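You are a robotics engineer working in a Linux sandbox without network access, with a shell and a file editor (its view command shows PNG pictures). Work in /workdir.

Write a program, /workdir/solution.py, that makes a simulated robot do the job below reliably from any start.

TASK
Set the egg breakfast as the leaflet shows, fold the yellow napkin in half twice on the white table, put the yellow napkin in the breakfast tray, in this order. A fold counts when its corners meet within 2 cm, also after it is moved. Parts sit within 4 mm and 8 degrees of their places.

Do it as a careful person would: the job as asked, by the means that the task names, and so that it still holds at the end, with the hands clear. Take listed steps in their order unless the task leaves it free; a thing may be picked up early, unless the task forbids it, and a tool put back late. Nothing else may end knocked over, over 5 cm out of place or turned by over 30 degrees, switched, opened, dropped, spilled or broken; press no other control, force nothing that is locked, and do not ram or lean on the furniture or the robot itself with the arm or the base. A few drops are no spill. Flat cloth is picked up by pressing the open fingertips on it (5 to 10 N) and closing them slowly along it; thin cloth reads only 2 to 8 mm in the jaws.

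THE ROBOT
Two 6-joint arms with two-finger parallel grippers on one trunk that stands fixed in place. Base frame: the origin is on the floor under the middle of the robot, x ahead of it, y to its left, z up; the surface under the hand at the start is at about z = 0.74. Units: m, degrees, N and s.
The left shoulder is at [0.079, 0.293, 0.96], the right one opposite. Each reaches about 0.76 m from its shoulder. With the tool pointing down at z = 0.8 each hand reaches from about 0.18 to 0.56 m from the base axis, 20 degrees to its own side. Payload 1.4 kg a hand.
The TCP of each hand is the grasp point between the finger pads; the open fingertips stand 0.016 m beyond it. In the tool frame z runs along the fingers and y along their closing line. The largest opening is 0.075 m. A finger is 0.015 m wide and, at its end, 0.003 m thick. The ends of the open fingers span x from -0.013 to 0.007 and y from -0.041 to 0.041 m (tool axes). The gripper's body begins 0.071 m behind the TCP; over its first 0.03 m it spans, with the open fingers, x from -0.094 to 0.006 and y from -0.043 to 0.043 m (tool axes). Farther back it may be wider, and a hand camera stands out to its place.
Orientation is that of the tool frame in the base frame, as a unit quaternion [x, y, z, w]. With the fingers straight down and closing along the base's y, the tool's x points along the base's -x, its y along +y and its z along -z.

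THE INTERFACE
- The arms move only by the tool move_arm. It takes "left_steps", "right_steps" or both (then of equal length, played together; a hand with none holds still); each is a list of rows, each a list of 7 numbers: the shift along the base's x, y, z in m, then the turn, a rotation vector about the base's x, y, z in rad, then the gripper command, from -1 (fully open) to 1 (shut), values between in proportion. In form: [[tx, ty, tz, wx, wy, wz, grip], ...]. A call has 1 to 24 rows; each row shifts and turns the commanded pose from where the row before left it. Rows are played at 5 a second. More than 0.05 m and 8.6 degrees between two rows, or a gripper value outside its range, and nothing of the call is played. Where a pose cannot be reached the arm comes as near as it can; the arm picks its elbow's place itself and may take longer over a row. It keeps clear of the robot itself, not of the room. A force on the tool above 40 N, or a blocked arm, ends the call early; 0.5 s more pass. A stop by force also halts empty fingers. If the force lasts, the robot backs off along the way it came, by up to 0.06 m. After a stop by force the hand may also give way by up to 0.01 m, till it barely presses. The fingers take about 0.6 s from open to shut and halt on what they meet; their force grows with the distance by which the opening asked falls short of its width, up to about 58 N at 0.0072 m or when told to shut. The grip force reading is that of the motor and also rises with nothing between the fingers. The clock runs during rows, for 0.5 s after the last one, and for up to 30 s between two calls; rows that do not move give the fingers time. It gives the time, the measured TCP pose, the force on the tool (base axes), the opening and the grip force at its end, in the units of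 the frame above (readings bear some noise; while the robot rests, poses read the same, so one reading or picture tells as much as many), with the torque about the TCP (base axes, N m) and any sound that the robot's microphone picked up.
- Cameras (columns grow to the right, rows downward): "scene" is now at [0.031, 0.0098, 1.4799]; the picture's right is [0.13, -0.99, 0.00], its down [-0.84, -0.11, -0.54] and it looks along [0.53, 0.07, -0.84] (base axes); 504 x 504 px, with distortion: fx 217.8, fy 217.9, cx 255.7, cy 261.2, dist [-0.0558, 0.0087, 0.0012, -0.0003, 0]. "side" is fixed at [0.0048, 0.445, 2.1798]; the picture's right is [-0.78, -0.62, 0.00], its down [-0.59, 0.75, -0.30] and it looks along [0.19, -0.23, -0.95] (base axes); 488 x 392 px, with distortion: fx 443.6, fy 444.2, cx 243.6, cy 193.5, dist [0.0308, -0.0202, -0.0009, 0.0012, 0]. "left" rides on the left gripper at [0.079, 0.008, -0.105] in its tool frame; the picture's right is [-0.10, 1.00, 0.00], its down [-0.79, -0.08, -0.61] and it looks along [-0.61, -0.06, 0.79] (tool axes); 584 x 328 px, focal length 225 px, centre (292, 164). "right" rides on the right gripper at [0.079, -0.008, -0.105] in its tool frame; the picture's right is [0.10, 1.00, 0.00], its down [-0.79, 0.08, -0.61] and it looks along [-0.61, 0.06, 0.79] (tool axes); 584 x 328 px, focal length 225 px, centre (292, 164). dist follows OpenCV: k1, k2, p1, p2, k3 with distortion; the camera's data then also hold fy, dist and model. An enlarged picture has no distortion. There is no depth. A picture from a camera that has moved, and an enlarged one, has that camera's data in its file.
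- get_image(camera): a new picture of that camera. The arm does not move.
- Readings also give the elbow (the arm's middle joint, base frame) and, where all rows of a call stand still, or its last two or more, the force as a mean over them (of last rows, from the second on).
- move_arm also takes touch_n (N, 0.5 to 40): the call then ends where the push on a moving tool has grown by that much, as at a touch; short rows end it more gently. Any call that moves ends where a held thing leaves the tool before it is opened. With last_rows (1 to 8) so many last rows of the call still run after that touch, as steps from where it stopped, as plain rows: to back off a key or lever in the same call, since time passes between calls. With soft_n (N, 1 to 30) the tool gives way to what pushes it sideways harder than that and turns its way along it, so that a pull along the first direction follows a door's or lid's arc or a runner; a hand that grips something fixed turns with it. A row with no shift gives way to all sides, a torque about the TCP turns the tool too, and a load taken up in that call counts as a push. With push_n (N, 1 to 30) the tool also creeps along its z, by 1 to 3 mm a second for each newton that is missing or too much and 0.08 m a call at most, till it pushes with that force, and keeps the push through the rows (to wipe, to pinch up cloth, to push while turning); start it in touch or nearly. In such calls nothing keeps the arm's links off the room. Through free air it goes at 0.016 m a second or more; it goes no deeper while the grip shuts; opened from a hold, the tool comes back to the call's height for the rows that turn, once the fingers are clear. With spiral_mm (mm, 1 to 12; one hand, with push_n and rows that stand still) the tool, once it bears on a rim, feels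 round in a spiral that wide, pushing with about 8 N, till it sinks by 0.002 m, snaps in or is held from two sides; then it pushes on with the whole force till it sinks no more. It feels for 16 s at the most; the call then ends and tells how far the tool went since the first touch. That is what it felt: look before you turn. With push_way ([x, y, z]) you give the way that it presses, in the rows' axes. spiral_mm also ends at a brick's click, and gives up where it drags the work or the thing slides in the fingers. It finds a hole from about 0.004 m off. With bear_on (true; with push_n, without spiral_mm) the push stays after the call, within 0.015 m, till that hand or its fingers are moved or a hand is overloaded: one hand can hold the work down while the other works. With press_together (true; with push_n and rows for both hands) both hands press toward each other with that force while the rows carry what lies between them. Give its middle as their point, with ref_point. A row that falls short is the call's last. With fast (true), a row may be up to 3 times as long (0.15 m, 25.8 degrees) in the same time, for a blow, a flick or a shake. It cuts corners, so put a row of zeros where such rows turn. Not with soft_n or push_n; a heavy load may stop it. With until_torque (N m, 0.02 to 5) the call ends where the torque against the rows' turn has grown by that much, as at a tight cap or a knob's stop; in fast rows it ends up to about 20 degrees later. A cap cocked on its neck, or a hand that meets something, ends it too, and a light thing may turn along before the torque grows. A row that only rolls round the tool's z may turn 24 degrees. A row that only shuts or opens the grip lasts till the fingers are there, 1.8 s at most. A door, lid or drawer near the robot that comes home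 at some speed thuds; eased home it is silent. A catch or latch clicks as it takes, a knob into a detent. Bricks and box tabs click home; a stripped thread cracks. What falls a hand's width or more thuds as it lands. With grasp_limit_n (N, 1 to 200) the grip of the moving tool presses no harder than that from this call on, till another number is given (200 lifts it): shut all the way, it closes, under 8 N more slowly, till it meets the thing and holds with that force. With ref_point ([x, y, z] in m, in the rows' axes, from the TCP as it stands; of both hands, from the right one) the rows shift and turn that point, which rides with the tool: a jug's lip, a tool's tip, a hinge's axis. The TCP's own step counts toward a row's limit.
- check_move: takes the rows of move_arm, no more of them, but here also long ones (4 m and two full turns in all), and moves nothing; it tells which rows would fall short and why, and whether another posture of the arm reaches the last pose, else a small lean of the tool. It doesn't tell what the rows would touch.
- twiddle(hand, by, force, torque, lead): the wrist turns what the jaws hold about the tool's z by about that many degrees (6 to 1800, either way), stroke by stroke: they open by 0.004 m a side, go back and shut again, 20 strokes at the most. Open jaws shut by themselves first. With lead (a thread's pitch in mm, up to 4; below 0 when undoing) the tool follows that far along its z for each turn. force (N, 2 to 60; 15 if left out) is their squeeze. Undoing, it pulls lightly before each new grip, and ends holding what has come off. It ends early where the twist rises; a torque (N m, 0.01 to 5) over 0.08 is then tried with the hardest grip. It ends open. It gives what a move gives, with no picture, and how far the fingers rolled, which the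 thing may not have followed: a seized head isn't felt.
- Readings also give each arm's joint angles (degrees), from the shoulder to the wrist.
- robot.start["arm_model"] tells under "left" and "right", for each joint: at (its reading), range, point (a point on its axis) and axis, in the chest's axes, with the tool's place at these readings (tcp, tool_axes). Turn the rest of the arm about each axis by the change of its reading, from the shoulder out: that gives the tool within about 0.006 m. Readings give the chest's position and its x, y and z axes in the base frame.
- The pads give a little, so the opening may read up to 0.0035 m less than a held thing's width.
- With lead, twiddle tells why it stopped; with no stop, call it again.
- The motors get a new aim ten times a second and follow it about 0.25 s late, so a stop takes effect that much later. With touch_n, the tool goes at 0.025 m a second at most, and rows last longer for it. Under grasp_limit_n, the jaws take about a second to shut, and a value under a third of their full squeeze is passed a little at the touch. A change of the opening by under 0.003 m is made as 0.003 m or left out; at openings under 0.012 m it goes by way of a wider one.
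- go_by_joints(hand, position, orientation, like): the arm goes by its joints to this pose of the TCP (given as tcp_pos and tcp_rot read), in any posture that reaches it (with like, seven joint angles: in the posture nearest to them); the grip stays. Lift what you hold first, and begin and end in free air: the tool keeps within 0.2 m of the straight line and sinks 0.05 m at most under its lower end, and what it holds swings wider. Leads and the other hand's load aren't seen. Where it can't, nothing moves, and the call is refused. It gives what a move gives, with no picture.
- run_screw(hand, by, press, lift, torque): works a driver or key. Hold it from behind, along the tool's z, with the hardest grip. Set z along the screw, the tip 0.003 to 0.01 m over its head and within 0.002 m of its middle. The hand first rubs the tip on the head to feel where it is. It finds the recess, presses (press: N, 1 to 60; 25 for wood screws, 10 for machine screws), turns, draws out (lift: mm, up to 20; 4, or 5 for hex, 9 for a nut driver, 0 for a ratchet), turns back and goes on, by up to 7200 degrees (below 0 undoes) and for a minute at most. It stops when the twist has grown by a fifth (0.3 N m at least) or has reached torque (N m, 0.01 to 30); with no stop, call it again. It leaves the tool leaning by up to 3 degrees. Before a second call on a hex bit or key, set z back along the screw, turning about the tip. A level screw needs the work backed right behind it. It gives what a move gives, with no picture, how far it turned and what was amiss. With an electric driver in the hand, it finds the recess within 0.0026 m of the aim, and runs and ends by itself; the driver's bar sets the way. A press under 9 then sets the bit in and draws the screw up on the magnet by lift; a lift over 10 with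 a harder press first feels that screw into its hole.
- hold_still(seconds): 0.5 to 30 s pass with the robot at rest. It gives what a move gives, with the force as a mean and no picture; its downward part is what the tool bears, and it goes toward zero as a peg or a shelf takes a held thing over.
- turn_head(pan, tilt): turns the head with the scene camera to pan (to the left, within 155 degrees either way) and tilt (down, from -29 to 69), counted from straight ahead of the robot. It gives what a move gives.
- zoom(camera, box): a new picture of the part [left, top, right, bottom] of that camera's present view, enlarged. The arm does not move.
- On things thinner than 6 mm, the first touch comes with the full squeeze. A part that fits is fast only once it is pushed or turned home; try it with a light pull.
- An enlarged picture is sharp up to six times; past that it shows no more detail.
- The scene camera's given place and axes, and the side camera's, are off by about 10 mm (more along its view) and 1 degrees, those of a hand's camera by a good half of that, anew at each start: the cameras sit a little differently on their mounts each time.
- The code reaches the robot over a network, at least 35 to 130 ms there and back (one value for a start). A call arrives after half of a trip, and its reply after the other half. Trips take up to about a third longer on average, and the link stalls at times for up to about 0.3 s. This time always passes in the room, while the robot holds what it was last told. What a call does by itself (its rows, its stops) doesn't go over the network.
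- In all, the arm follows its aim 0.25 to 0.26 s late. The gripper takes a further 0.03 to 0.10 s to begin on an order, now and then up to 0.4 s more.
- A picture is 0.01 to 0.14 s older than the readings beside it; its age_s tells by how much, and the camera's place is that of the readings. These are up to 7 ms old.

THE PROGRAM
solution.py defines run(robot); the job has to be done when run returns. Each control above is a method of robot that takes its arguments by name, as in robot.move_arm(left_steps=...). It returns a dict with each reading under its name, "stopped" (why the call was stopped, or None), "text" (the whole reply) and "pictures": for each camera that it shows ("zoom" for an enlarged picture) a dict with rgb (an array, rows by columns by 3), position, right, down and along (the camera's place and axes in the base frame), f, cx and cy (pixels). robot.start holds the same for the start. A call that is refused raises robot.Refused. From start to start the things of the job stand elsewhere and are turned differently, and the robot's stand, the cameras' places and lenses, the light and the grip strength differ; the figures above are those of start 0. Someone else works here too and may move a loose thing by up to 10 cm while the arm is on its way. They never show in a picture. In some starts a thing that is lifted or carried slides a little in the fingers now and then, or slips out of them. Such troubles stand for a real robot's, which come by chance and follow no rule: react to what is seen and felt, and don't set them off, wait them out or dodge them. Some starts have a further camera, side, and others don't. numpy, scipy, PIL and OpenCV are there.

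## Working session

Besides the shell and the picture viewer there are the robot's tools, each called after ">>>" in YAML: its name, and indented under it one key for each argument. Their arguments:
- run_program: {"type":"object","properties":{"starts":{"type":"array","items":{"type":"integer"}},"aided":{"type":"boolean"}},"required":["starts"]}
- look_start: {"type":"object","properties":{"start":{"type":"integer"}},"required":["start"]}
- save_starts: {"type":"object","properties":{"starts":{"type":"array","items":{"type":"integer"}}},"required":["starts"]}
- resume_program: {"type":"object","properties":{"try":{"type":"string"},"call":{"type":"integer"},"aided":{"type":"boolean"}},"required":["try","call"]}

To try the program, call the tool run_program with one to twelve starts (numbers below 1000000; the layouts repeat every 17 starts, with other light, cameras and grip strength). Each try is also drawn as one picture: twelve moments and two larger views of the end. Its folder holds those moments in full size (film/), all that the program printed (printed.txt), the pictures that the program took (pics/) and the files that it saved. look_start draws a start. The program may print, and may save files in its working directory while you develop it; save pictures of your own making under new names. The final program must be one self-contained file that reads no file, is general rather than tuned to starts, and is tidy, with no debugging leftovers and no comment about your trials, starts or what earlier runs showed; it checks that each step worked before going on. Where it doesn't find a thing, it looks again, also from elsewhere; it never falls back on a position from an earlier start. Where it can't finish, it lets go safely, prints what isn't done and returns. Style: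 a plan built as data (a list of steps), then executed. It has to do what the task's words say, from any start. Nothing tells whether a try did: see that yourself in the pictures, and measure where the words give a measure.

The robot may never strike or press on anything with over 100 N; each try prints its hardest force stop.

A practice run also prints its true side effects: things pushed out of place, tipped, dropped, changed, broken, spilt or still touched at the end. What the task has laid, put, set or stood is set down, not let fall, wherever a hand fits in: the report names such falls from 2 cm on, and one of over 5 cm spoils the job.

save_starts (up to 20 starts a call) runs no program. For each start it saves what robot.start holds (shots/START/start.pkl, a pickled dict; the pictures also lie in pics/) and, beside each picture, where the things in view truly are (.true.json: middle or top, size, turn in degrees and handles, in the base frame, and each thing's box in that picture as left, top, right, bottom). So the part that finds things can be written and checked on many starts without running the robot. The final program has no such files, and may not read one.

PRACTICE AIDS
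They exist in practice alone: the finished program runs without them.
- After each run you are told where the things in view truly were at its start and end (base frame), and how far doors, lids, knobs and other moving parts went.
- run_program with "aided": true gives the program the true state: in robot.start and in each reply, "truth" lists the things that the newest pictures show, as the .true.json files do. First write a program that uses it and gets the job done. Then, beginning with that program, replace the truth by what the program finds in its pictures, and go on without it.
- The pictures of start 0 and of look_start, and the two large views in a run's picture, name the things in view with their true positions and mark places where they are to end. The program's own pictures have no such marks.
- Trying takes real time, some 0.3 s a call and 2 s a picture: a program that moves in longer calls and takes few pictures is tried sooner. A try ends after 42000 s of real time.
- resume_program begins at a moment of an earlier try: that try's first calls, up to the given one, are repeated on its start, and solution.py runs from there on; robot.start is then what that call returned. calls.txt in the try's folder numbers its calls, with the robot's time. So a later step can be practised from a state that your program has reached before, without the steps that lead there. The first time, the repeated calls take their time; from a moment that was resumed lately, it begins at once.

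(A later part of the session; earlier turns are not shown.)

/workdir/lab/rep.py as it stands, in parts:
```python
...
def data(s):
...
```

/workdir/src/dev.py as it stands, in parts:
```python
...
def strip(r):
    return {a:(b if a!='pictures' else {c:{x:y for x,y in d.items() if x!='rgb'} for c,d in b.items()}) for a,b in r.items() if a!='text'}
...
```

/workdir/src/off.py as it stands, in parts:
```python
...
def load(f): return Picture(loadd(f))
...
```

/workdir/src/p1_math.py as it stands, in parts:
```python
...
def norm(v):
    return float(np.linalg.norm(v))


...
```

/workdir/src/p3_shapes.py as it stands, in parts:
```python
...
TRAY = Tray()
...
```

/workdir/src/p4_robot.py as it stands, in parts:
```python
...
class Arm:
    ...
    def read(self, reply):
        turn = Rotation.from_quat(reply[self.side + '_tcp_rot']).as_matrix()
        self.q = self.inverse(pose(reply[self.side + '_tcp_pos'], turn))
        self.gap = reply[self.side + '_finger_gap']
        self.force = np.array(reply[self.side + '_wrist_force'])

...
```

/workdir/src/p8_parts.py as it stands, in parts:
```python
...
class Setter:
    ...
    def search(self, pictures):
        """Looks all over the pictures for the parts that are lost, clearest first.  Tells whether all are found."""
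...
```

```bash
cd /workdir && cat > tmp/used.py <<'E'
# prints the definitions (last one wins) reachable from e20's run that are not in x_f3/e20
import ast
defs={}
for f in 'x_cloth x_face x_cone x_two x_fold x_f2 x_f3 e20'.split():
    s=open(f'src/{f}.py').read()
    for n in ast.parse(s).body:
        if isinstance(n,(ast.FunctionDef,ast.ClassDef)): names=[n.name]
        elif isinstance(n,ast.Assign): names=[x.id for t in n.targets for x in ast.walk(t) if isinstance(x,ast.Name)]
        else: names=[]
        for k in names: defs[k]=(f,n,'\n'.join(s.split('\n')[n.lineno-1:n.end_lineno]))
seen=[]; todo=['run']
while todo:
    k=todo.pop(0)
    if k in seen or k not in defs: continue
    seen.append(k); todo+=[x.id for x in ast.walk(defs[k][1]) if isinstance(x,ast.Name)]
out=[]
for k in seen:
    if defs[k][0] not in ('x_f3','e20') and defs[k][2] not in out: out.append(defs[k][2])
print('\n'.join(out))
E
python3 tmp/used.py
```

```text
def moved(ks,by): return {a:k+np.r_[by,0,0,0] for a,k in ks.items()}
def prepare(robot,sides=('left','right')):
    c=setup(robot,sides); virtual(c); top=robot.truth['white table'][0]['top']; c.near,c.left=top[0]-.34,top[1]+.7
    view=box(c.near-.02,c.near+.44,c.left-.44,c.left+.06,TABLE,TABLE+.05)
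    def shots(label): c.belief.look(None,view); robot.say('   ',label,k3(robot),offs(corners(robot)),robot.truth['yellow napkin'][0].get('top_z'))
    c.shots=shots; return c
def leaflet(c):
    robot=c.body.robot; t=robot.truth.get('leaflet')
    c.things.append(Thing(Board(),true_pose(t[0]) if t else pose([c.near+.53,c.left-.47,TABLE],rot(-90*DEG*Z))))
def moved_by(Q,p,q):
    centre=Q.mean(0); path=p+np.linspace(0,1,12)[:,None]*(q-p); w=trail(centre,.135,path)[-1]
    return apply(pose(q,rot(w*Z))@pose(-p),Q)
END=np.array([1,0,16])*MM
def glide(c,keys,speed,label=None,rest=0,give=(15,20,25),opening=4*MM):
    """keys: a list of {arm:(point,wish)}"""
    last={a:a.target for a in keys[0]}; out={a:[] for a in last}
    for k in keys:
        for a,(P,R) in k.items():
            last[a]=solve(c,a,P,R,give,opening,start=last[a],other={b:last[b] for b in last if b is not a}); out[a].append(last[a])
    follow(c,out,speed,label,rest)
def carry3(c,a,d0,bite,size,pitch,over):
    """d0: the direction from the held corner to the opposite one"""
    robot=c.body.robot; tray=c.belief.tray; bed=apply(tray,TRAY.BED); T0=a.target; G=apply(T0,END); nu=wrap(heading(T0[:3,2])-heading(d0))/DEG; long=size*2**.5-bite
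    h=min((wrap(heading(tray[:3,0])+(45+90*k)*DEG) for k in range(4)),key=lambda h:abs(h+45*DEG)); d=level(h); far=bed+size*.707*d; soft=(40,12,15)
    turned=lambda d,p:rot(heading(d)*Z)@rot(p*DEG*Y)@flat(nu,0); key=lambda s,z,p:{a:(far-s*d+z*Z,turned(d,p),soft)}; up=lambda s,z,p:{a:(G+s*d0+z*Z,turned(d0,p),soft)}
    robot.say('carry: nu',round(nu),'bite',mm(bite),'way',round(h/DEG))
    glide2(c,[up(.005,.04,32),up(.04,.125,42),up(.1,long+.005,pitch),up(.12,long+.05,pitch)],.09,'lifted',rest=2); c.shots('lifted'); eyes(c,[a],0)
    if a.gap<.3*MM: raise Trouble('lost')
    s=.012-over
    while a.margin(put(far-s*d+(long+.03)*Z,flat(heading(far-s*d-a.base)/DEG,12),END))<6*DEG and s<.07: s+=.005
    robot.say('reach',mm(s))
    glide2(c,[{a:((G+.12*d0+far-s*d)/2*[1,1,0]+(TABLE+long+.055)*Z,turned(d+d0,pitch),soft)},key(s,long+.03,pitch)],.12,'over bed',rest=3); c.shots('over bed')
    glide2(c,[key(s,long-.005,pitch),key(max(s+.025,.05-over),long-.035,pitch),key(.115-over,long-.095,pitch)],.06,'half laid'); c.shots('half laid')
    glide2(c,[key(long-.045-over/2,.07,45),key(long-.012,.034,45),key(long,.018,45)],.06,'laid',rest=1); c.shots('laid'); eyes(c,[a],0)
    T=a.target; c.body.move({a:[jaw(T,o) for o in (.004,.008,.008)]},{a:[.018]},free=False); P=apply(jaw(T,.008),END)
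    glide(c,[{a:(P+b,T[:3,:3])} for b in (-.012*d+.006*Z,-.03*d+.016*Z,-.04*d+.07*Z)],.05,'let go',give=(15,15,15),opening=.018)
    c.park(a); c.belief.look(None,apply(tray,box(-.16,.16,-.2,.2,0,.02))); c.shots('IN TRAY'); robot.say('bed',mm(apply(inv(tray),corners(robot))-TRAY.BED).round().tolist(),'tray',robot.truth['breakfast tray'][0]['centre'])
def corners(robot): return np.array(robot.truth['yellow napkin'][0]['own_corners'])
FAKE=False
def plan2(c,Q,goal,turn,spots):
    centre=Q.mean(0); g=np.linspace(.05,.95,10); pts=np.array([Q[0]+s*(Q[1]-Q[0])+t*(Q[3]-Q[0]) for s in g for t in g]); gy=np.linalg.norm(pts-centre,axis=1).mean(); best=None
    s=np.linspace(0,1,25)[:,None]
    for p in spots:
      for bulge in (0,-.08,.08,-.16,.16):
        w=turn
        for _ in range(2):
            q=goal+rot(w*Z)@(p-Q[0]); path=p+s*(q-p)+4*s*(1-s)*bulge*np.cross(q-p,Z); ws=trail(centre,gy,path); w=ws[-1]
        J=((w-turn)/(4*DEG))**2+(bulge/.12)**2+(max(0,path[:,1].max()-c.left+.015)/.002)**2+(max(0,max(c.near+.02,.265)-path[:,0].min())/.005)**2+(max(0,.07-(p-centre)@unit(q-p))/.05)**2+(max(0,np.linalg.norm(path-[.06,.3,TABLE],axis=1).max()-.5)/.04)**2
        if best is None or J<best[0]: best=J,path,w,bulge
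    return best
def haul3(c,a,path,thick,wish=None,give=(25,15,60),force=7):
    body=c.body; path=np.c_[path[:,:2],np.full(len(path),TABLE+thick)]; n=len(path)-1; out=unit(flatv(path[-1]-a.base))
    also=[lambda T:(shifted(T,.06*Z+.012*out),4*MM)]; wish=pointing(heading(path[n//2]-a.base)) if wish is None else wish
    A=solve(c,a,path[0],wish,give,also=also,room=12*MM)
    B=solve(c,a,path[-1],A[:3,:3],(15,15,15),also=also,room=12*MM); why=a.why
    A=solve(c,a,path[0],B[:3,:3],(15,15,15),also=also,room=12*MM); a.why+=why
    c.travel({a:shifted(A,.07*Z)},{a:0.}); low=shifted(A,.024*Z); body.move({a:a.line(low,.07)},rest=1); body.settle({a:low},1.5*MM,2)
    touch(c,a,A,Z,TABLE+thick); p0=apply(a.pose,END); path=path+flatv(p0-path[0]); way=unit(path[-1]-path[-2]); end=path[-1].copy(); path[-1]+=2*MM*way
    slide2(c,a,path,A,B,TABLE+thick,force)
    body.robot.say('dragged',mm((end-path[0])[:2]),'err',mm(apply(a.pose,END)-end),st(a)); lift_off(c,a,B[:3,:3])
def present(c,a,spot,point,thick,overhang,ahead,h=-47,tol=.004,pitch=32,gain=1.):
    """draws the cloth leftwards until point() overhangs; ends hovering beside it"""
    for k in range(3):
        by=c.left+overhang-point()[1]
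        if abs(by)>tol*(k>0 or by<0)+.002*(k==0): p=spot(); by/=gain; haul3(c,a,np.array([p,p+by*Y]),thick,flat(-48,pitch),(15,25,10),4.5); c.moved(p,p+by*Y)
        elif k: break
        K=grip_keys(c,a,point()[0]+ahead,h,.07); c.travel({a:K(1,35)},{a:.07}); c.shots('at edge'); eyes(c,[a],0)
def side_grip2(c,a,x,first,h=-47):
    body=c.body; wide=.07; K=grip_keys(c,a,x,h,wide); why=a.why; low=-24 if first else -40
    body.move(along({a:[a.target,K(1,20),K(1,low),K(.4,low)]},.08),rest=1); body.settle({a:K(.4,low)},2*MM,1); eyes(c,[a],0)
    if first: a.why=why; touch(c,a,K(0,low),Y,c.left,3); a.push=np.zeros(3)
    for clear in (6,11):
        U=against(K(0,low),wide,Y,c.left+clear*MM); up=shifted(U,(6-low)*MM*Z)
        body.move({a:([U,U] if first or clear>6 else a.line(U,.05)+[U])+a.line(up,.05,start=U)},rest=1,free=False); err=a.pose[:3,3]-up[:3,3]
        if err[2]>-14*MM: break
        body.robot.say('stuck',mm(err))
    else: raise Trouble('stuck')
    eyes(c,[a],0); T=jaw(shifted(up,.002*Z),-wide); shut_on(c,a,T,6); body.robot.say('side grip',why,'err',mm(err),st(a)); c.shots('gripped'); eyes(c,[a],0)
    return .3*MM<a.gap<14*MM
def back_out(c,a,by,opening=.05):
    T=a.target; c.body.grip(a,opening,2); follow(c,{a:[solve(c,a,apply(T,END)+b,T[:3,:3],(15,15,15),opening) for b in by]},.06)
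def straddle(c,a,P,h,pitch,depth,wide=.07):
    body=c.body; R=flat(h,pitch,0); axis=R[:,2]
    T=solve(c,a,P+depth*axis,R,(10,10,8),wide,also=[lambda T:(shifted(T,-.05*T[:3,2]),wide)]); why=a.why; S=shifted(T,-.05*T[:3,2])
    if norm(a.target[:3,3]-S[:3,3])<.15: body.move({a:a.line(S,.09)},{a:[wide]},rest=1)
    else: c.travel({a:S},{a:wide})
    body.settle({a:S},1.5*MM,2); eyes(c,[a],0); c.shots('before straddle')
    body.move({a:a.line(T,.05)},rest=1,free=False); eyes(c,[a],0); shut_on(c,a,T,1) if 0 else body.play({a:[a.aim]*6},{a:[.05,.03,.015,0,0,0]})
    body.robot.say('straddled',why,st(a)); eyes(c,[a],0)
    return .3*MM<a.gap<14*MM
def pat(c,a,S,way,thick):
    P=flatv(S)+(TABLE+thick)*Z; up=-.03*way+.035*Z
    T=solve(c,a,P-.012*way,flat(-48,48),(15,25,10),also=[lambda T:(shifted(T,up+.04*Z),4*MM)],room=12*MM); T=against(T,0,Z,TABLE+thick)
    c.travel({a:shifted(T,up+.03*Z)},{a:0.}); c.body.move(along({a:[a.target,shifted(T,up),shifted(T,.008*Z-.002*way)]},.06),rest=1,free=False)
    aims=[]
    for k in (0,.5,1,1,1): a.push=-4*k*Z; aims.append(a.aim_at(T))
    c.body.play({a:aims}); lift_off(c,a,T[:3,:3])
def flatv(v): return np.r_[v[:2],0]
def solve(c,a,P,R,give,opening=4*MM,spot=END,start=None,other=None,also=(),room=8*MM):
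    """give: sd (deg) of turns about the wished tool axes"""
    give=np.array(give)*DEG; P=np.asarray(P,float)
    def parts(T,o=opening): return a.margin(T),a.guard(T),c.clearance(a,T,o,touching=True),c.apart({a:T,**(other or {})},o)
    def cost(x):
        T=put(P,R@rot(x),spot); v=((x/give)**2).sum()
        for U,o in [(T,opening)]+[f(T) for f in also]:
            m,g,k,p=parts(U,o)
            v+=(max(0,7*DEG-m)/(1.5*DEG))**2+(max(0,12*MM-g)/(3*MM))**2+(max(0,room-k)/(2*MM))**2+(max(0,35*MM-p)/(8*MM))**2
        return v
    x=min([np.zeros(3)]+([] if start is None else [rotvec(R.T@start[:3,:3])]),key=cost); best=cost(x); step=12*DEG
    ways=np.vstack([np.eye(3),-np.eye(3)]+[[[s,t,0],[s,0,t],[0,s,t]] for s in(.7,-.7) for t in(.7,-.7)])
    while step>1*DEG:
        for k,d in enumerate(ways):
            v=cost(x+step*d)
            if v<best-1e-3: x,best=x+step*d,v; ways=np.roll(ways,-k,0); break
        else: step/=2
    T=put(P,R@rot(x),spot); m,g,k,p=parts(T); z=T[:3,2]
    a.why=f'[{a.side[0]} h{heading(z)/DEG:.0f} p{-np.arcsin(z[2])/DEG:.0f} x{(x/DEG).round().astype(int).tolist()} m{m/DEG:.0f} g{g*1e3:.0f} c{k*1e3:.0f} a{p*1e3:.0f} J{best:.0f}]'
    return T
def touch(c,a,T,normal,level_,force=5):
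    body=c.body; T=against(T,a.opening,normal,level_)
    for depth in (1,9,17):
        goal=shifted(T,-depth*MM*normal); aims=[a.aim_at(P) for P in a.line(goal,.035)]
        for k in (.33,.66,1,1,1)[3*(depth>1):]: a.push=-k*force*normal; aims.append(a.aim_at(goal))
        body.play({a:aims}); held=(apply(a.pose,END)-apply(a.true(a.goal+a.give(a.goal),a.errors),END))@normal
        if held>4.5*MM or FAKE: break
    else: raise Trouble('no touch')
    miss,sd=(0,0) if FAKE else feel(c.belief,a,lead(a.pose,a.opening,normal),normal,level_)
    body.robot.say('touched',normal,'depth',depth,'held',mm(held),'miss',mm(miss),'sd',mm(sd),a.force,a.why)
def lift_off(c,a,R,height=.055):
    a.push=np.zeros(3); p=apply(a.pose,END); top=solve(c,a,p+height*Z,R,(15,15,15))
    c.body.move({a:[put(p+z*height*Z,blend(pose(rotation=R),top,z*z)[:3,:3],END) for z in (.02,.08,.2,.45,.8,1)]},free=False)
def flat(h,p,cam=-1,roll=0): return pointing(h*DEG,(90-p)*DEG)@rot((cam*90+roll)*DEG*Z)
def setup(robot,sides):
    c=Cell(robot); body=c.body; b=c.belief
    T=true_pose(robot.truth['breakfast tray'][0]); b.put_tray(T); c.park(*body.arms)
    p=b.look(None,apply(T,box(-.145,.145,-.2,.2,0,.02)))
    b.put_tray(T,1*MM,.4*DEG)
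    f=b.see_tray(None,[p],30*MM)
    for a in body.arms[::-1]:
        if a.side in sides:
            c.calibrate(a,VIEWS)
            if a.side=='right': c.park(a)
    return c
def virtual(c):
    for (x,r),sh in zip(TRAY.RINGS,(CUP,SALT,PEPPER,CUP)):
        T=c.belief.tray@pose([x,TRAY.RING_Y,TRAY.FLOOR]); c.things.append(Thing(sh,T))
        if sh is CUP: c.things.append(Thing(BROWN_EGG,shifted(T,.019*Z)))
def k3(robot): return mm(corners(robot)-[0,0,TABLE]).round().astype(int).tolist()
def offs(K): return ' '.join(f'{i}{j}:{mm(K[i]-K[j]).round().astype(int).tolist()}' for i,j in ((0,3),(1,2),(0,1),(3,2)) if norm(K[i]-K[j])<.12)
class Board:
    def distance(s,p): return np.maximum(outside(p,[-.21,-.0965,0],[.21,.0965,.265]),(-(p[:,1]+.0965)+.27*p[:,2])*.96)
def trail(centre,gyration,path):
    """centre and turn of a sheet that a fingertip draws along the path"""
    r=(path[0]-centre)[:2]; turn=0; out=[]
    for a,b in zip(path,path[1:]):
        u=(b-a)[:2]; w=(r[0]*u[1]-r[1]*u[0])/(gyration**2+r@r); turn+=w
        r=np.array([r[0]*np.cos(w)-r[1]*np.sin(w),r[0]*np.sin(w)+r[1]*np.cos(w)]); out.append(turn)
    return np.array(out)
def follow(c,keys,speed=.08,label=None,rest=0,openings=None):
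    paths=along({a:[a.target]+k for a,k in keys.items()},speed)
    m=min(a.margin(T) for a,P in paths.items() for T in P); g=min(a.guard(T) for a,P in paths.items() for T in P)
    r=c.body.move(paths,openings,free=False,rest=rest)
    if label: c.body.robot.say(label,f'm{m/DEG:.0f} g{g*1e3:.0f}',[(st(a),mm(a.pose[:3,3]-paths[a][-1][:3,3]).round().astype(int).tolist(),getattr(a,'why','')) for a in paths])
    if r['stopped']: raise Trouble('stopped')
def glide2(c,keys,speed,label=None,rest=0,opening=4*MM):
    """keys: a list of {arm:(point,wish,give)}"""
    last={a:a.target for a in keys[0]}; out={a:[] for a in last}; whys=[]
    for k in keys:
        for a,(P,R,give) in k.items():
            last[a]=solve(c,a,P,R,give,opening,start=last[a],other={b:last[b] for b in last if b is not a}); out[a].append(last[a])
            if a.side=='right' or len(k)==1: whys.append(a.why[a.why.index('x'):-1])
    follow(c,out,speed,label,rest); c.body.robot.say('      keys',whys)
def eyes(c,arms,r=.05):
    for a in arms: c.belief.look(a,tips(c,a,r) if r else None)
def release(c,a,wide=.018,back=.034,up=.008):
    T=a.target; c.body.move({a:[jaw(T,o) for o in (wide/2,wide,wide)]},{a:[wide]},free=False); out=-unit(flatv(T[:3,2])); G=apply(jaw(T,wide),END)
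    glide(c,[{a:(G+by,T[:3,:3])} for by in (back*out+up*Z,(back+.008)*out+.06*Z)],.05,'let go',give=(15,15,15),opening=wide)
def edge_frame(u): f=unit(np.cross(u,Z)); return np.c_[f,u,np.cross(f,u)]
def laid_flat(a,K):
    G=apply(a.pose,END); return flatv(G)+norm(K-G)*unit(flatv(K-G))
def along(keys,speed,spot=END):
    """keys: {arm:[T...]} starting at the present pose"""
    P={a:np.array([apply(T,spot) for T in k]) for a,k in keys.items()}
    d=np.max([[max(norm(P[a][i+1]-P[a][i]),.14*norm(rotvec(k[i+1]@inv(k[i])))) for i in range(len(k)-1)] for a,k in keys.items()],axis=0)
    s=np.r_[0,np.cumsum(d+1e-6)]; e=np.interp(eased(s[-1],speed)*s[-1],s,np.arange(len(s))); out={}
    for a,k in keys.items():
        out[a]=[]
        for u in e:
            i=min(int(u),len(k)-2); f=u-i; out[a].append(put(P[a][i]+f*(P[a][i+1]-P[a][i]),blend(k[i],k[i+1],f)[:3,:3],spot))
    return out
def st(arm): return f'z{mm(arm.pose[2,3]-TABLE)} F{arm.force[2]} g{mm(arm.gap)}'
def against(T,gap,normal,level_): return shifted(T,(level_-apply(T,lead(T,gap,normal))@normal)*normal)
def jaw(T,opening): return shifted(T,-down(T)*opening/2)   # same lower finger, opened
def put(P,R,spot): return pose(np.asarray(P,float)-R@spot,R)
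def slide2(c,a,path,A,B,level_,force):
    d=np.r_[0,np.cumsum(np.linalg.norm(np.diff(path,axis=0),axis=1))]; u=eased(d[-1],.06); pts=np.array([np.interp(u*d[-1],d,k) for k in path.T]).T; aims=[]; last=path[0]
    for p,s in zip(pts,u):
        a.push=-force*Z+.25*force*unit(flatv(p-last)); last=p; aims.append(a.aim_at(against(put(p,blend(A,B,s)[:3,:3],END),0,Z,level_)))
    c.body.play({a:aims+aims[-1:]*2})
def grip_keys(c,a,x,h,wide):
    tip=np.array([x,c.left+.009,TABLE+.006]); out=np.array([-.03,.05,0])
    T=solve(c,a,tip,flat(h,27),(15,25,10),also=[lambda T,z=z:(jaw(shifted(T,z*Z+out),wide),wide) for z in (-.046,.03)])
    return lambda o,z:jaw(put(tip*[1,1,0]+o*out+(TABLE+z*MM)*Z,T[:3,:3],END),wide)
def shut_on(c,a,T,rows=7):
    os_=np.linspace(a.opening,0,rows+1)[1:]
    c.body.move({a:[jaw(T,o) for o in os_]},{a:np.r_[a.opening,os_]},rest=3,free=False)
def feel(b,arm,spot,normal,level_):
    joints=b.JOINTS[arm.side]; base=slice(joints.start+9,joints.start+12); b.P[base,base]+=np.outer(normal,normal)*(4*MM)**2
    height=lambda e:apply(arm.true(arm.q,e),spot)@normal; e=b.x[joints]; H=np.zeros(len(b.x)); H[joints]=[(height(e+s)-height(e))/1e-5 for s in 1e-5*np.eye(15)]
    miss=level_-height(e); sd=np.sqrt(H@b.P@H-(4*MM)**2); gain=b.P@H/(H@b.P@H+(.5*MM)**2); b.x+=gain*miss; b.P-=np.outer(gain,H@b.P)
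    for a in b.body.arms: a.errors=b.x[b.JOINTS[a.side]].copy()
    return miss,sd
def lead(T,gap,normal):
    P=tip_corners(gap)
    if normal[2]==0: P=P[apply(T,P)[:,2]<apply(T,END)[2]]
    return P[(apply(T,P)@normal).argmin()]
VIEWS=[(0,10,0,.42),(35,10,-15,.38),(-30,25,10,.34)]
def tips(c,a,r=.05): return apply(a.pose,box(-.03,.03,-r,r,-.02,.016))
def down(T): return -np.sign(T[2,1])*T[:3,1]      # towards the lower finger
def tip_corners(gap): return np.array([[x,s*(gap/2+y),z] for x,z in ((6*MM,16*MM),(-5*MM,16*MM),(-13*MM,8*MM)) for y in (0,3*MM) for s in (-1,1)])
```

```bash
cd /workdir && cat tmp/lab.py | head -30; ls -d runs/023*; python3 tmp/lab.py 023 0.42 9 "start,at edge,sail,both,hung,laid half,came back,placed,FOLD 1,at edge:2,top,over,placed:1,FOLD 2,turned,lifted,half laid,IN TRAY" 35 37 39 47
```

```text
# python3 tmp/lab.py RUN scale cols "label1,label2" starts...   scene zooms by label (label:n = n-th such); label+L / label+R = next hand picture
import sys,re,pickle,glob,cv2,numpy as np
run,scale,cols,labels=sys.argv[1],float(sys.argv[2]),int(sys.argv[3]),sys.argv[4].split(','); ims=[]
for s in sys.argv[5:]:
    d=f'runs/{run}_start{s}'; log=pickle.load(open(d+'/log.pkl','rb')); files=sorted(glob.glob(d+'/pics/*.png')); nums=sorted({int(f.split('/')[-1].split('_')[0]) for f in files})
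    ks=[k for k,l in enumerate(log) if l[2].get('pictures')]; num=dict(zip(ks,nums)) if len(ks)==len(nums) else dict(zip(ks[::-1],nums[::-1]))
    lines=open(d+'/log.txt').read().split('\n')
    for lab in labels:
        m=re.match(r'([^:+<]+)(?::(\d+))?(?:([+<])([LR])(\d*))?$',lab); name,n,way,hand,skip=m.groups(); n=int(n or 0); skip=int(skip or 0)
        hit=[int(l[1:].split()[0]) for l in lines if re.search(r'\] +'+re.escape(name)+r' \[\[',l)] or [int(l[1:].split()[0]) for l in lines if '] '+name in l]
        im=None
        if len(hit)>n:
            k=hit[n]; cam='zoom'
            if hand:
                cam=dict(L='left',R='right')[hand]; c=[j for j in ks if cam in log[j][2]['pictures'] and (j>k if way=='+' else j<=k)]; c=c if way=='+' else c[::-1]; k=c[skip] if len(c)>skip else None
            if k in num:
                im=cv2.imread(f'{d}/pics/{num[k]:03d}_{cam}.png')
        if im is None: im=np.zeros((8,8,3),np.uint8)
        else:
            if hand: im=im[:,40:544]
            im=cv2.resize(im,None,fx=scale,fy=scale,interpolation=cv2.INTER_AREA if scale<=1 else cv2.INTER_CUBIC); cv2.putText(im,f'{s} {lab} {num[k]}',(2,12),0,.45,(0,0,255),1)
        ims.append(im)
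rows=[ims[i:i+cols] for i in range(0,len(ims),cols)]; w=max(i.shape[1] for i in ims); M=[]
for r in rows:
    R=np.zeros((max(i.shape[0] for i in r),cols*w,3),np.uint8)
    for k,i in enumerate(r): R[:i.shape[0],k*w:k*w+i.shape[1]]=i
    M.append(R)
cv2.imwrite('tmp/m.png',np.vstack(M))
runs/023_start34
runs/023_start35
runs/023_start36
runs/023_start37
runs/023_start38
runs/023_start39
runs/023_start40
runs/023_start43
runs/023_start44
runs/023_start47
runs/023_start48
runs/023_start50
```

View /workdir/tmp/m.png

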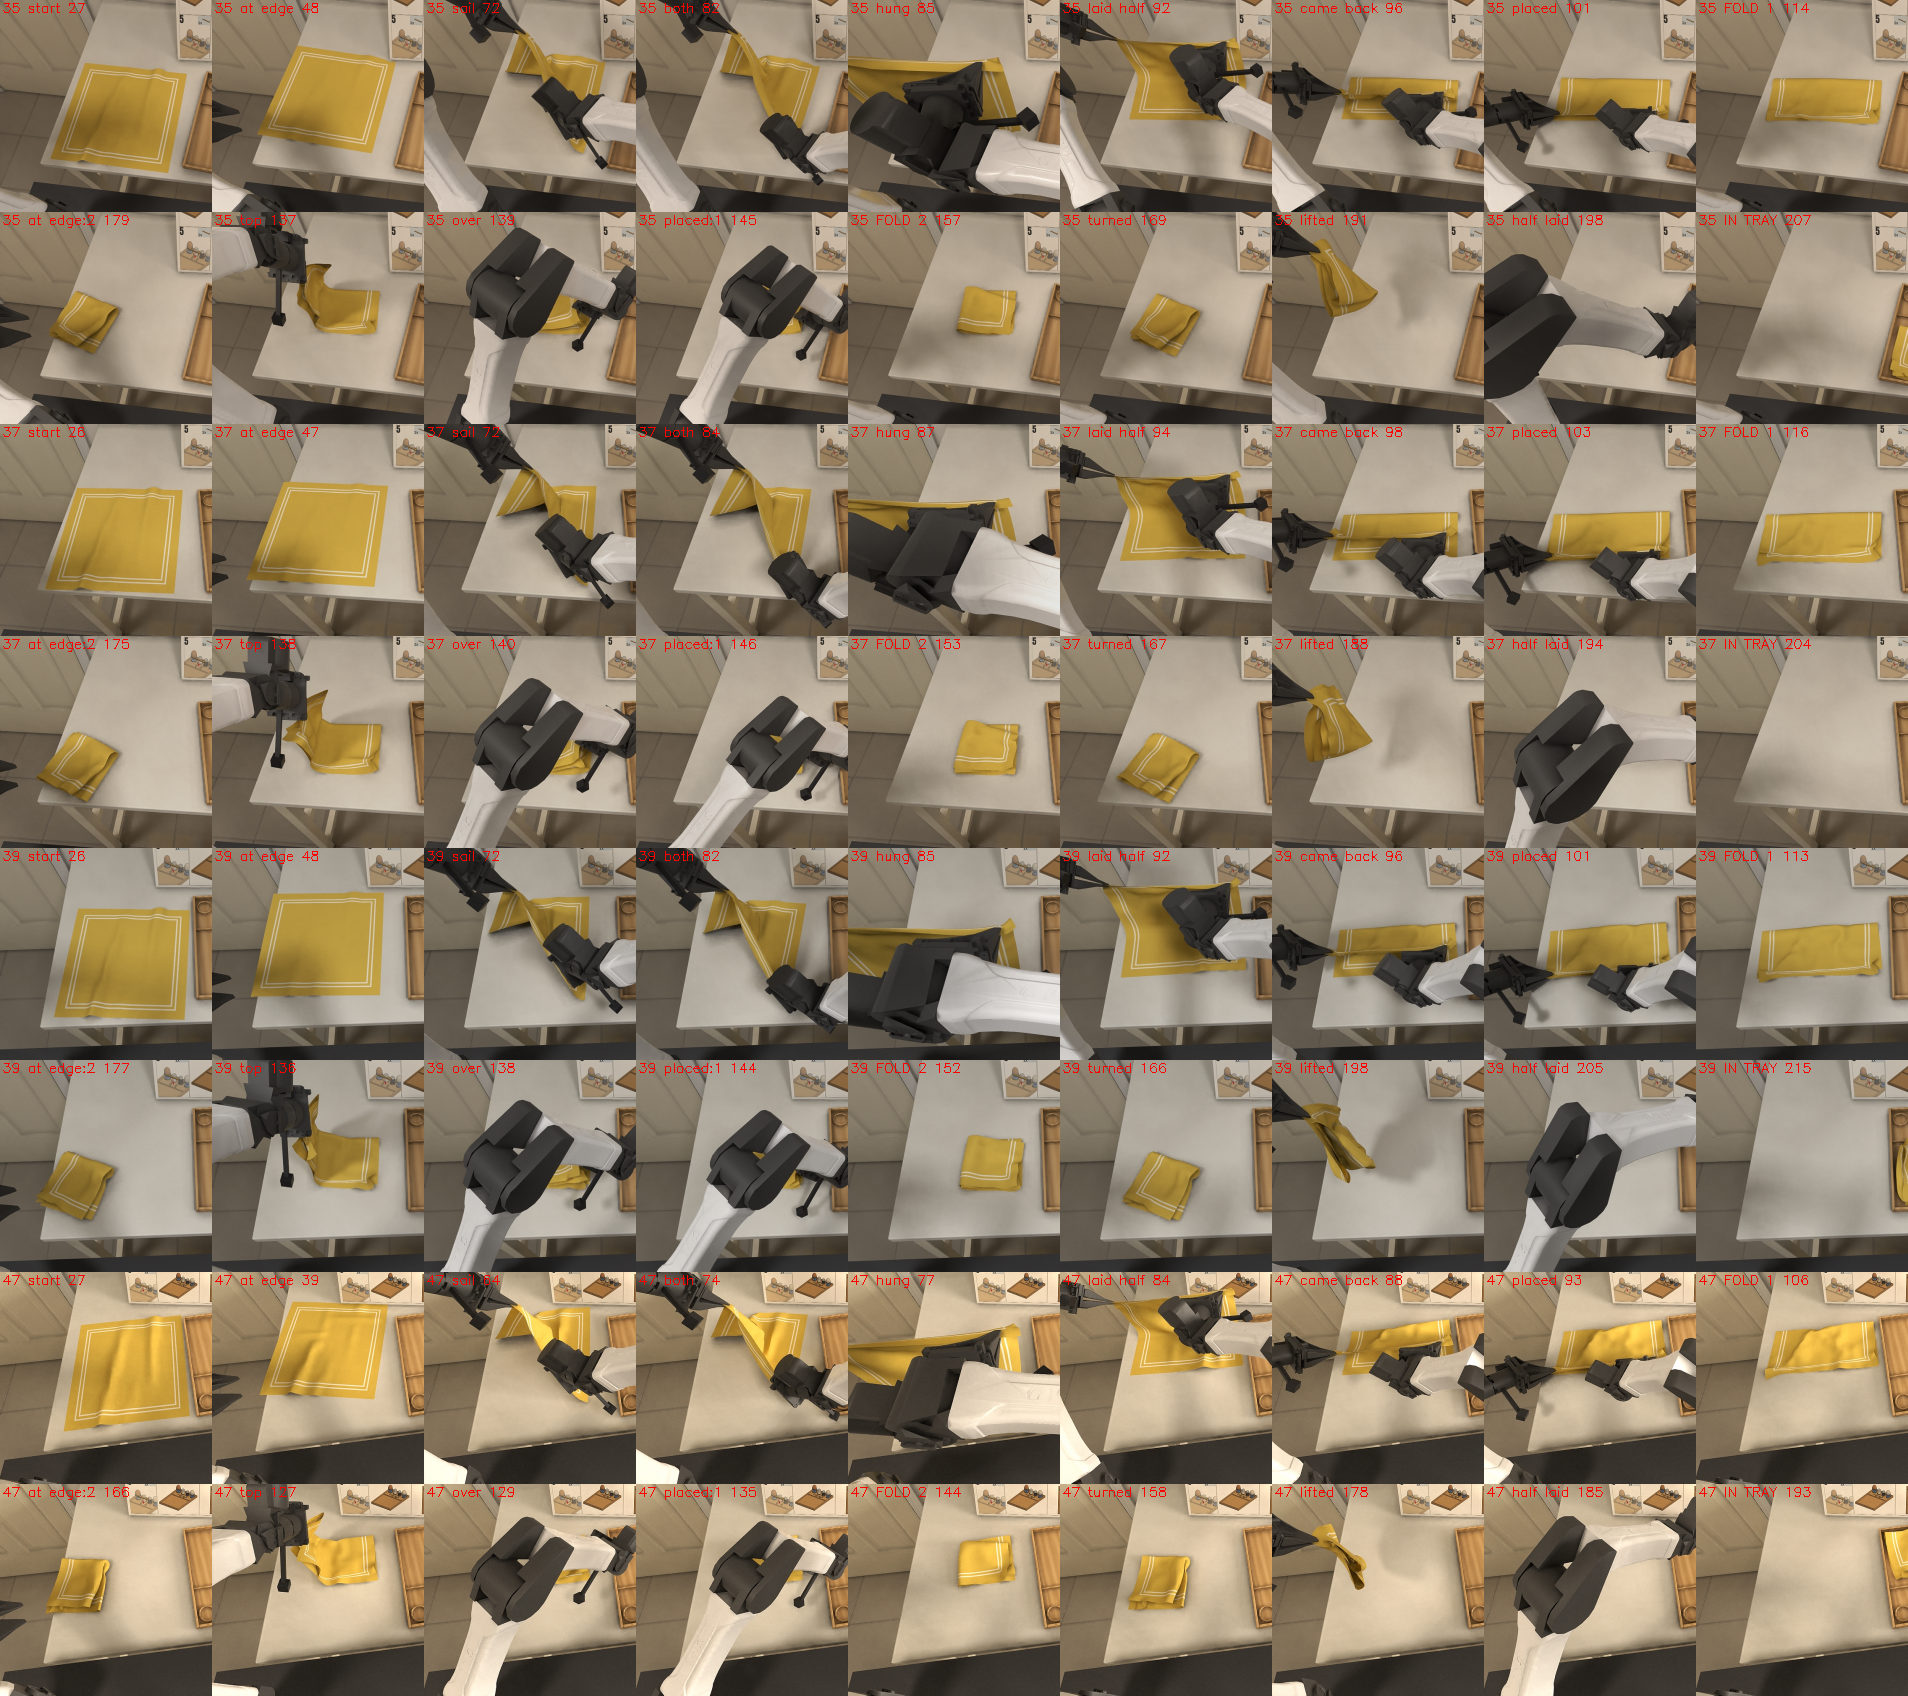

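```bash
cd /workdir && python3 - <<'E'
import re,glob,numpy as np
for f in sorted(glob.glob('runs/023_start*/log.txt')):
    print(f[14:16],open(f).readline().split('variant')[1].strip()[:90])
    out=[]; n={}
    for l in open(f):
        m=re.search(r'\] +([A-Za-z0-9 ]+?) (\[\[.*?\]\])',l)
        if m:
            lab=m.group(1); n[lab]=n.get(lab,0)+1
            try: K=np.array(eval(m.group(2)))
            except: continue
            if K.shape!=(4,3): continue
            if lab=='FOLD 1' or (lab=='gripped' and 'FOLD 1' in n and 'FOLD 2' not in n): out.append(f"{lab[:6]} 3-0{(K[3]-K[0]).tolist()} 2-1{(K[2]-K[1]).tolist()}")
            if lab in('gone','turned','IN TRAY','lifted') or (lab=='gripped' and 'FOLD 2' in n): out.append(f"{lab[:6]} "+(' '.join(str((K[j]-K[0]).tolist()) for j in (3,2,1)) if lab in('gone','IN TRAY') else '')+f" max{max(np.linalg.norm(a-b) for a in K for b in K):.0f}")
    print('   ',' | '.join(out).replace(', ',','))
E
```

```text
34 [0.17 0.13 0.25] apex 0.182 0.188 tight 1.0 0.7 mid 0.055 hp 30 False
    FOLD 1 3-0[-3,0,3] 2-1[-18,-6,0] | grippe 3-0[-2,-1,3] 2-1[-25,-9,7] | gone [1,-5,1] [-7,-21,3] [9,-7,19] max27 | turned  max26 | grippe  max74 | lifted  max224 | IN TRA [-3,-1,8] [-16,8,19] [126,-142,1] max207
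35 [0.17 0.13 0.25] apex 0.172 0.175 tight 0.7 1.0 mid 0.055 hp 45 True
    FOLD 1 3-0[-10,1,3] 2-1[-3,-13,2] | grippe 3-0[-11,0,3] 2-1[-4,-11,-2] | gone [-6,-3,1] [-5,1,9] [-10,3,6] max12 | turned  max23 | grippe  max24 | lifted  max24 | IN TRA [-5,5,1] [-1,7,4] [12,15,9] max21
36 [0.15 0.11 0.27] apex 0.182 0.188 tight 1.3 0.7 mid 0.067 hp 30 False
    FOLD 1 3-0[-8,-3,4] 2-1[-18,-4,6] | grippe 3-0[-8,-3,4] 2-1[-24,-3,3] | gone [-8,-4,1] [-15,0,1] [2,3,9] max19 | turned  max19 | grippe  max18 | lifted  max19 | IN TRA [-13,8,4] [-9,16,6] [5,6,14] max21
37 [0.15 0.11 0.27] apex 0.172 0.175 tight 1.0 1.0 mid 0.067 hp 45 False
    FOLD 1 3-0[-6,3,11] 2-1[-14,-9,0] | grippe 3-0[-6,3,11] 2-1[-20,-8,-1] | gone [-3,-2,8] [-15,0,7] [-2,5,26] max27 | turned  max25 | grippe  max18 | lifted  max18 | IN TRA [-3,5,3] [0,19,1] [1,1,7] max19
38 [0.17 0.13 0.25] apex 0.172 0.188 tight 1.3 1.0 mid 0.055 hp 60 False
    FOLD 1 3-0[-5,-1,0] 2-1[-11,-11,3] | grippe 3-0[-5,-1,0] 2-1[-14,-13,15] | gone [-4,-7,2] [-16,0,4] [-2,-4,6] max16 | turned  max18
39 [0.15 0.11 0.27] apex 0.182 0.188 tight 0.7 1.0 mid 0.067 hp 60 False
    FOLD 1 3-0[-17,11,11] 2-1[-13,-8,0] | grippe 3-0[-16,11,11] 2-1[-14,-6,1] | gone [-11,5,3] [-9,3,4] [-8,13,18] max24 | turned  max23 | grippe  max38 | lifted  max221 | IN TRA [1,5,1] [0,2,1] [153,-127,11] max202
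40 [0.17 0.13 0.25] apex 0.182 0.175 tight 1.0 1.3 mid 0.055 hp 30 True
    FOLD 1 3-0[-8,6,6] 2-1[-7,-10,1] | grippe 3-0[-8,6,6] 2-1[-10,-9,-6] | gone [-12,4,0] [14,-11,0] [-4,-5,0] max30 | turned  max48
43 [0.15 0.11 0.27] apex 0.182 0.175 tight 1.3 1.3 mid 0.067 hp 30 False
    FOLD 1 3-0[-13,-2,1] 2-1[-2,-2,4] | grippe 3-0[-13,-2,2] 2-1[-7,-3,8] | gone [-10,-7,1] [7,-22,1] [1,-10,3] max23 | turned  max50
44 [0.17 0.13 0.25] apex 0.172 0.188 tight 0.7 1.3 mid 0.055 hp 45 False
    FOLD 1 3-0[5,-2,0] 2-1[-1,2,1] | grippe 3-0[5,-1,0] 2-1[-4,0,5] | gone [10,-3,1] [1,-2,32] [11,11,46] max49 | turned  max46 | grippe  max38 | lifted  max37 | IN TRA [-4,-8,1] [-29,-6,17] [-2,-32,14] max38
47 [0.15 0.11 0.27] apex 0.172 0.188 tight 1.0 1.3 mid 0.067 hp 45 False
    FOLD 1 3-0[-4,2,2] 2-1[-18,-5,2] | grippe 3-0[-4,2,1] 2-1[-21,-4,-4] | gone [-3,-2,1] [17,-3,1] [8,19,29] max37 | turned  max35 | grippe  max24 | lifted  max23 | IN TRA [-4,0,3] [0,-21,4] [14,0,-4] max26
48 [0.17 0.13 0.25] apex 0.172 0.175 tight 1.3 0.7 mid 0.055 hp 60 True
    FOLD 1 3-0[22,36,1] 2-1[7,-21,1] | grippe 3-0[22,36,1] 2-1[-1,-22,-3] | gone [22,37,1] [33,40,6] [21,32,27] max52 | turned  max51
50 [0.15 0.11 0.27] apex 0.182 0.175 tight 0.7 0.7 mid 0.067 hp 60 False
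    FOLD 1 3-0[-2,-2,2] 2-1[-12,0,5] | grippe 3-0[-1,-1,2] 2-1[-12,3,-5] | gone [0,-2,1] [-16,6,1] [-2,8,3] max18 | turned  max19
```

```bash
cd /workdir && cat > tmp/stg.py <<'E'
import re,glob,sys,pickle,numpy as np
def stages(d):
    out=[]
    for l in open(d+'/log.txt'):
        m=re.search(r'^\[(\d+) .*?\] +([A-Za-z0-9 ]+?) (\[\[.*?\]\])',l)
        if m:
            try: K=np.array(eval(m.group(3)))
            except: continue
            if K.shape==(4,3): out.append((m.group(2),int(m.group(1)),K))
    return out
def get(S,lab,n=0):
    h=[s for s in S if s[0]==lab]; return h[n] if len(h)>n else None
E
python3 - <<'E'
exec(open('tmp/stg.py').read())
END=np.array([1,0,16,1000])/1000
for d in sorted(glob.glob('runs/023_start*')):
    S=stages(d); D={e['call']:e for e in pickle.load(open(d+'/data.pkl','rb'))}; print(d[-2:],open(d+'/log.txt').read().split('holds [(')[1].split('span')[0],end=' ')
    for (a,b,h) in ((2,1,0),(3,0,1)):
        print('\n    ',end='LR'[h]+' ')
        K0=get(S,'came back')[2]
        for lab in ('laid half','came back','placed','R gone','L gone'):
            _,c,K=get(S,lab); G=(D[c]['arms'][h]@END)[:3]*1000-[0,0,740]
            print(lab[:4],'low',(K[b]-K0[b])[:2].tolist(),*(['top',(K[a]-K[b]).tolist()] if lab not in('laid half',) else []),*(['G',(G-K[b]).round().astype(int).tolist()] if lab=='placed' else []),end=' | ')
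    print()
E
```

```text
34 19.0, 21.2), (30.3, 20.0)]  
    L laid low [0, 1] | came low [0, 0] top [27, 5, 87] | plac low [-1, 0] top [-3, 0, 21] G [15, -17, 12] | R go low [-1, 0] top [-4, 0, 21] | L go low [0, 1] top [-18, -6, 0] | 
    R laid low [2, 1] | came low [0, 0] top [39, -4, 67] | plac low [3, -3] top [13, -2, 23] G [10, 34, 15] | R go low [1, 0] top [-4, -1, 2] | L go low [1, -1] top [-3, 0, 3] | 
35 13.7, 23.8), (39.9, 20.0)]  
    L laid low [0, 0] | came low [0, 0] top [39, -5, 78] | plac low [-4, -1] top [6, -8, 16] G [19, -15, 10] | R go low [-4, 0] top [6, -8, 16] | L go low [-5, 0] top [-3, -13, 2] | 
    R laid low [1, 1] | came low [0, 0] top [42, 0, 61] | plac low [3, -2] top [13, -3, 26] G [7, 46, 17] | R go low [2, -1] top [-10, 1, 3] | L go low [2, -1] top [-10, 1, 3] | 
36 17.4, 20.0), (32.4, 20.0)]  
    L laid low [-2, 1] | came low [0, 0] top [20, 0, 86] | plac low [0, 0] top [-8, -3, 23] G [10, -21, 14] | R go low [0, 0] top [-8, -3, 23] | L go low [1, 1] top [-18, -4, 6] | 
    R laid low [3, 1] | came low [0, 0] top [27, -3, 69] | plac low [0, 0] top [9, -7, 25] G [13, 32, 12] | R go low [0, 1] top [-8, -3, 5] | L go low [0, 1] top [-8, -3, 4] | 
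37 19.5, 19.1), (32.8, 20.0)]  
    L laid low [-1, 1] | came low [0, 0] top [24, -2, 84] | plac low [-2, 0] top [-5, -6, 21] G [14, -24, 12] | R go low [-2, 0] top [-5, -6, 20] | L go low [-2, 0] top [-14, -9, 0] | 
    R laid low [0, 1] | came low [0, 0] top [37, 3, 83] | plac low [2, 0] top [14, 3, 31] G [10, 38, 17] | R go low [2, 0] top [-7, 3, 11] | L go low [2, 0] top [-6, 3, 11] | 
38 15.6, 17.5), (39.4, 20.0)]  
    L laid low [3, -1] | came low [0, 0] top [28, -5, 78] | plac low [0, 0] top [-2, -8, 16] G [9, -17, 10] | R go low [0, 0] top [-2, -8, 16] | L go low [0, 1] top [-11, -11, 3] | 
    R laid low [-3, -1] | came low [0, 0] top [21, -3, 64] | plac low [2, -2] top [3, -2, 5] G [10, 43, 12] | R go low [0, 0] top [-5, -1, 0] | L go low [0, 0] top [-5, -1, 0] | 
39 20.4, 18.7), (29.5, 20.0)]  
    L laid low [-1, 0] | came low [0, 0] top [29, -5, 82] | plac low [-4, -1] top [-5, -6, 17] G [12, -25, 9] | R go low [-4, 0] top [-5, -7, 17] | L go low [-4, 0] top [-13, -8, 0] | 
    R laid low [-2, 0] | came low [0, 0] top [34, 1, 82] | plac low [2, 0] top [9, 3, 27] G [12, 36, 14] | R go low [3, -1] top [-18, 12, 11] | L go low [3, -1] top [-17, 11, 11] | 
40 16.6, 19.3), (33.5, 20.0)]  
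    L laid low [1, 0] | came low [0, 0] top [32, -10, 83] | plac low [-3, 0] top [5, -9, 20] G [12, -20, 12] | R go low [-3, 0] top [3, -8, 19] | L go low [-3, 0] top [-7, -10, 1] | 
    R laid low [2, 0] | came low [0, 0] top [41, -3, 68] | plac low [2, -1] top [15, 2, 22] G [13, 45, 17] | R go low [1, 1] top [-8, 7, 6] | L go low [1, 1] top [-8, 6, 6] | 
43 15.8, 22.6), (34.2, 20.0)]  
    L laid low [4, -1] | came low [0, 0] top [34, 0, 81] | plac low [0, 0] top [7, -2, 19] G [15, -14, 12] | R go low [0, 0] top [6, -1, 19] | L go low [0, 0] top [-2, -2, 4] | 
    R laid low [-7, 1] | came low [0, 0] top [18, -6, 69] | plac low [2, -1] top [4, -7, 14] G [13, 35, 5] | R go low [0, -1] top [-14, -2, 1] | L go low [0, -1] top [-13, -2, 1] | 
44 17.7, 22.2), (43.8, 20.0)]  
    L laid low [-2, 0] | came low [0, 0] top [31, -1, 86] | plac low [-4, 2] top [1, -2, 25] G [19, -19, 13] | R go low [-4, 2] top [0, -2, 25] | L go low [-4, 2] top [-1, 2, 1] | 
    R laid low [3, 1] | came low [0, 0] top [37, -1, 71] | plac low [-6, 1] top [16, -4, 29] G [20, 43, 15] | R go low [-6, 1] top [5, -2, 0] | L go low [-6, 1] top [5, -2, 0] | 
47 15.4, 21.0), (36.5, 20.0)]  
    L laid low [-1, 1] | came low [0, 0] top [24, 3, 85] | plac low [1, 2] top [-7, -1, 21] G [10, -19, 12] | R go low [2, 2] top [-8, 0, 21] | L go low [2, 3] top [-18, -5, 2] | 
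    R laid low [-2, -1] | came low [0, 0] top [29, -3, 76] | plac low [1, -2] top [6, -2, 23] G [16, 41, 17] | R go low [0, 0] top [-5, 2, 2] | L go low [0, 0] top [-4, 2, 2] | 
48 24.1, 25.4), (33.9, 20.0)]  
    L laid low [11, -2] | came low [0, 0] top [51, -19, 81] | plac low [-1, -1] top [17, -20, 23] G [20, -32, 14] | R go low [-1, 0] top [15, -19, 20] | L go low [-1, 0] top [7, -21, 1] | 
    R laid low [-10, -1] | came low [0, 0] top [23, 2, 66] | plac low [5, -4] top [28, 30, 1] G [7, 39, 13] | R go low [5, -4] top [22, 36, 1] | L go low [5, -4] top [22, 36, 1] | 
50 23.3, 19.6), (43.1, 20.0)]  
    L laid low [-3, 2] | came low [0, 0] top [29, 2, 85] | plac low [-1, 0] top [-5, 1, 22] G [12, -20, 11] | R go low [-1, 0] top [-6, 1, 22] | L go low [-1, 0] top [-12, 0, 5] | 
    R laid low [5, 0] | came low [0, 0] top [28, 5, 63] | plac low [-3, 0] top [0, -2, 19] G [16, 43, 16] | R go low [-3, 0] top [-2, -2, 2] | L go low [-3, 0] top [-2, -2, 2] | 
```

```bash
cd /workdir && python3 tmp/lab.py 023 0.62 6 "came back+L,placed+L,came back+R,placed+R,over+L,placed:1+L" 34 35 37 39 44 47 50
```

```text
(no output)
```

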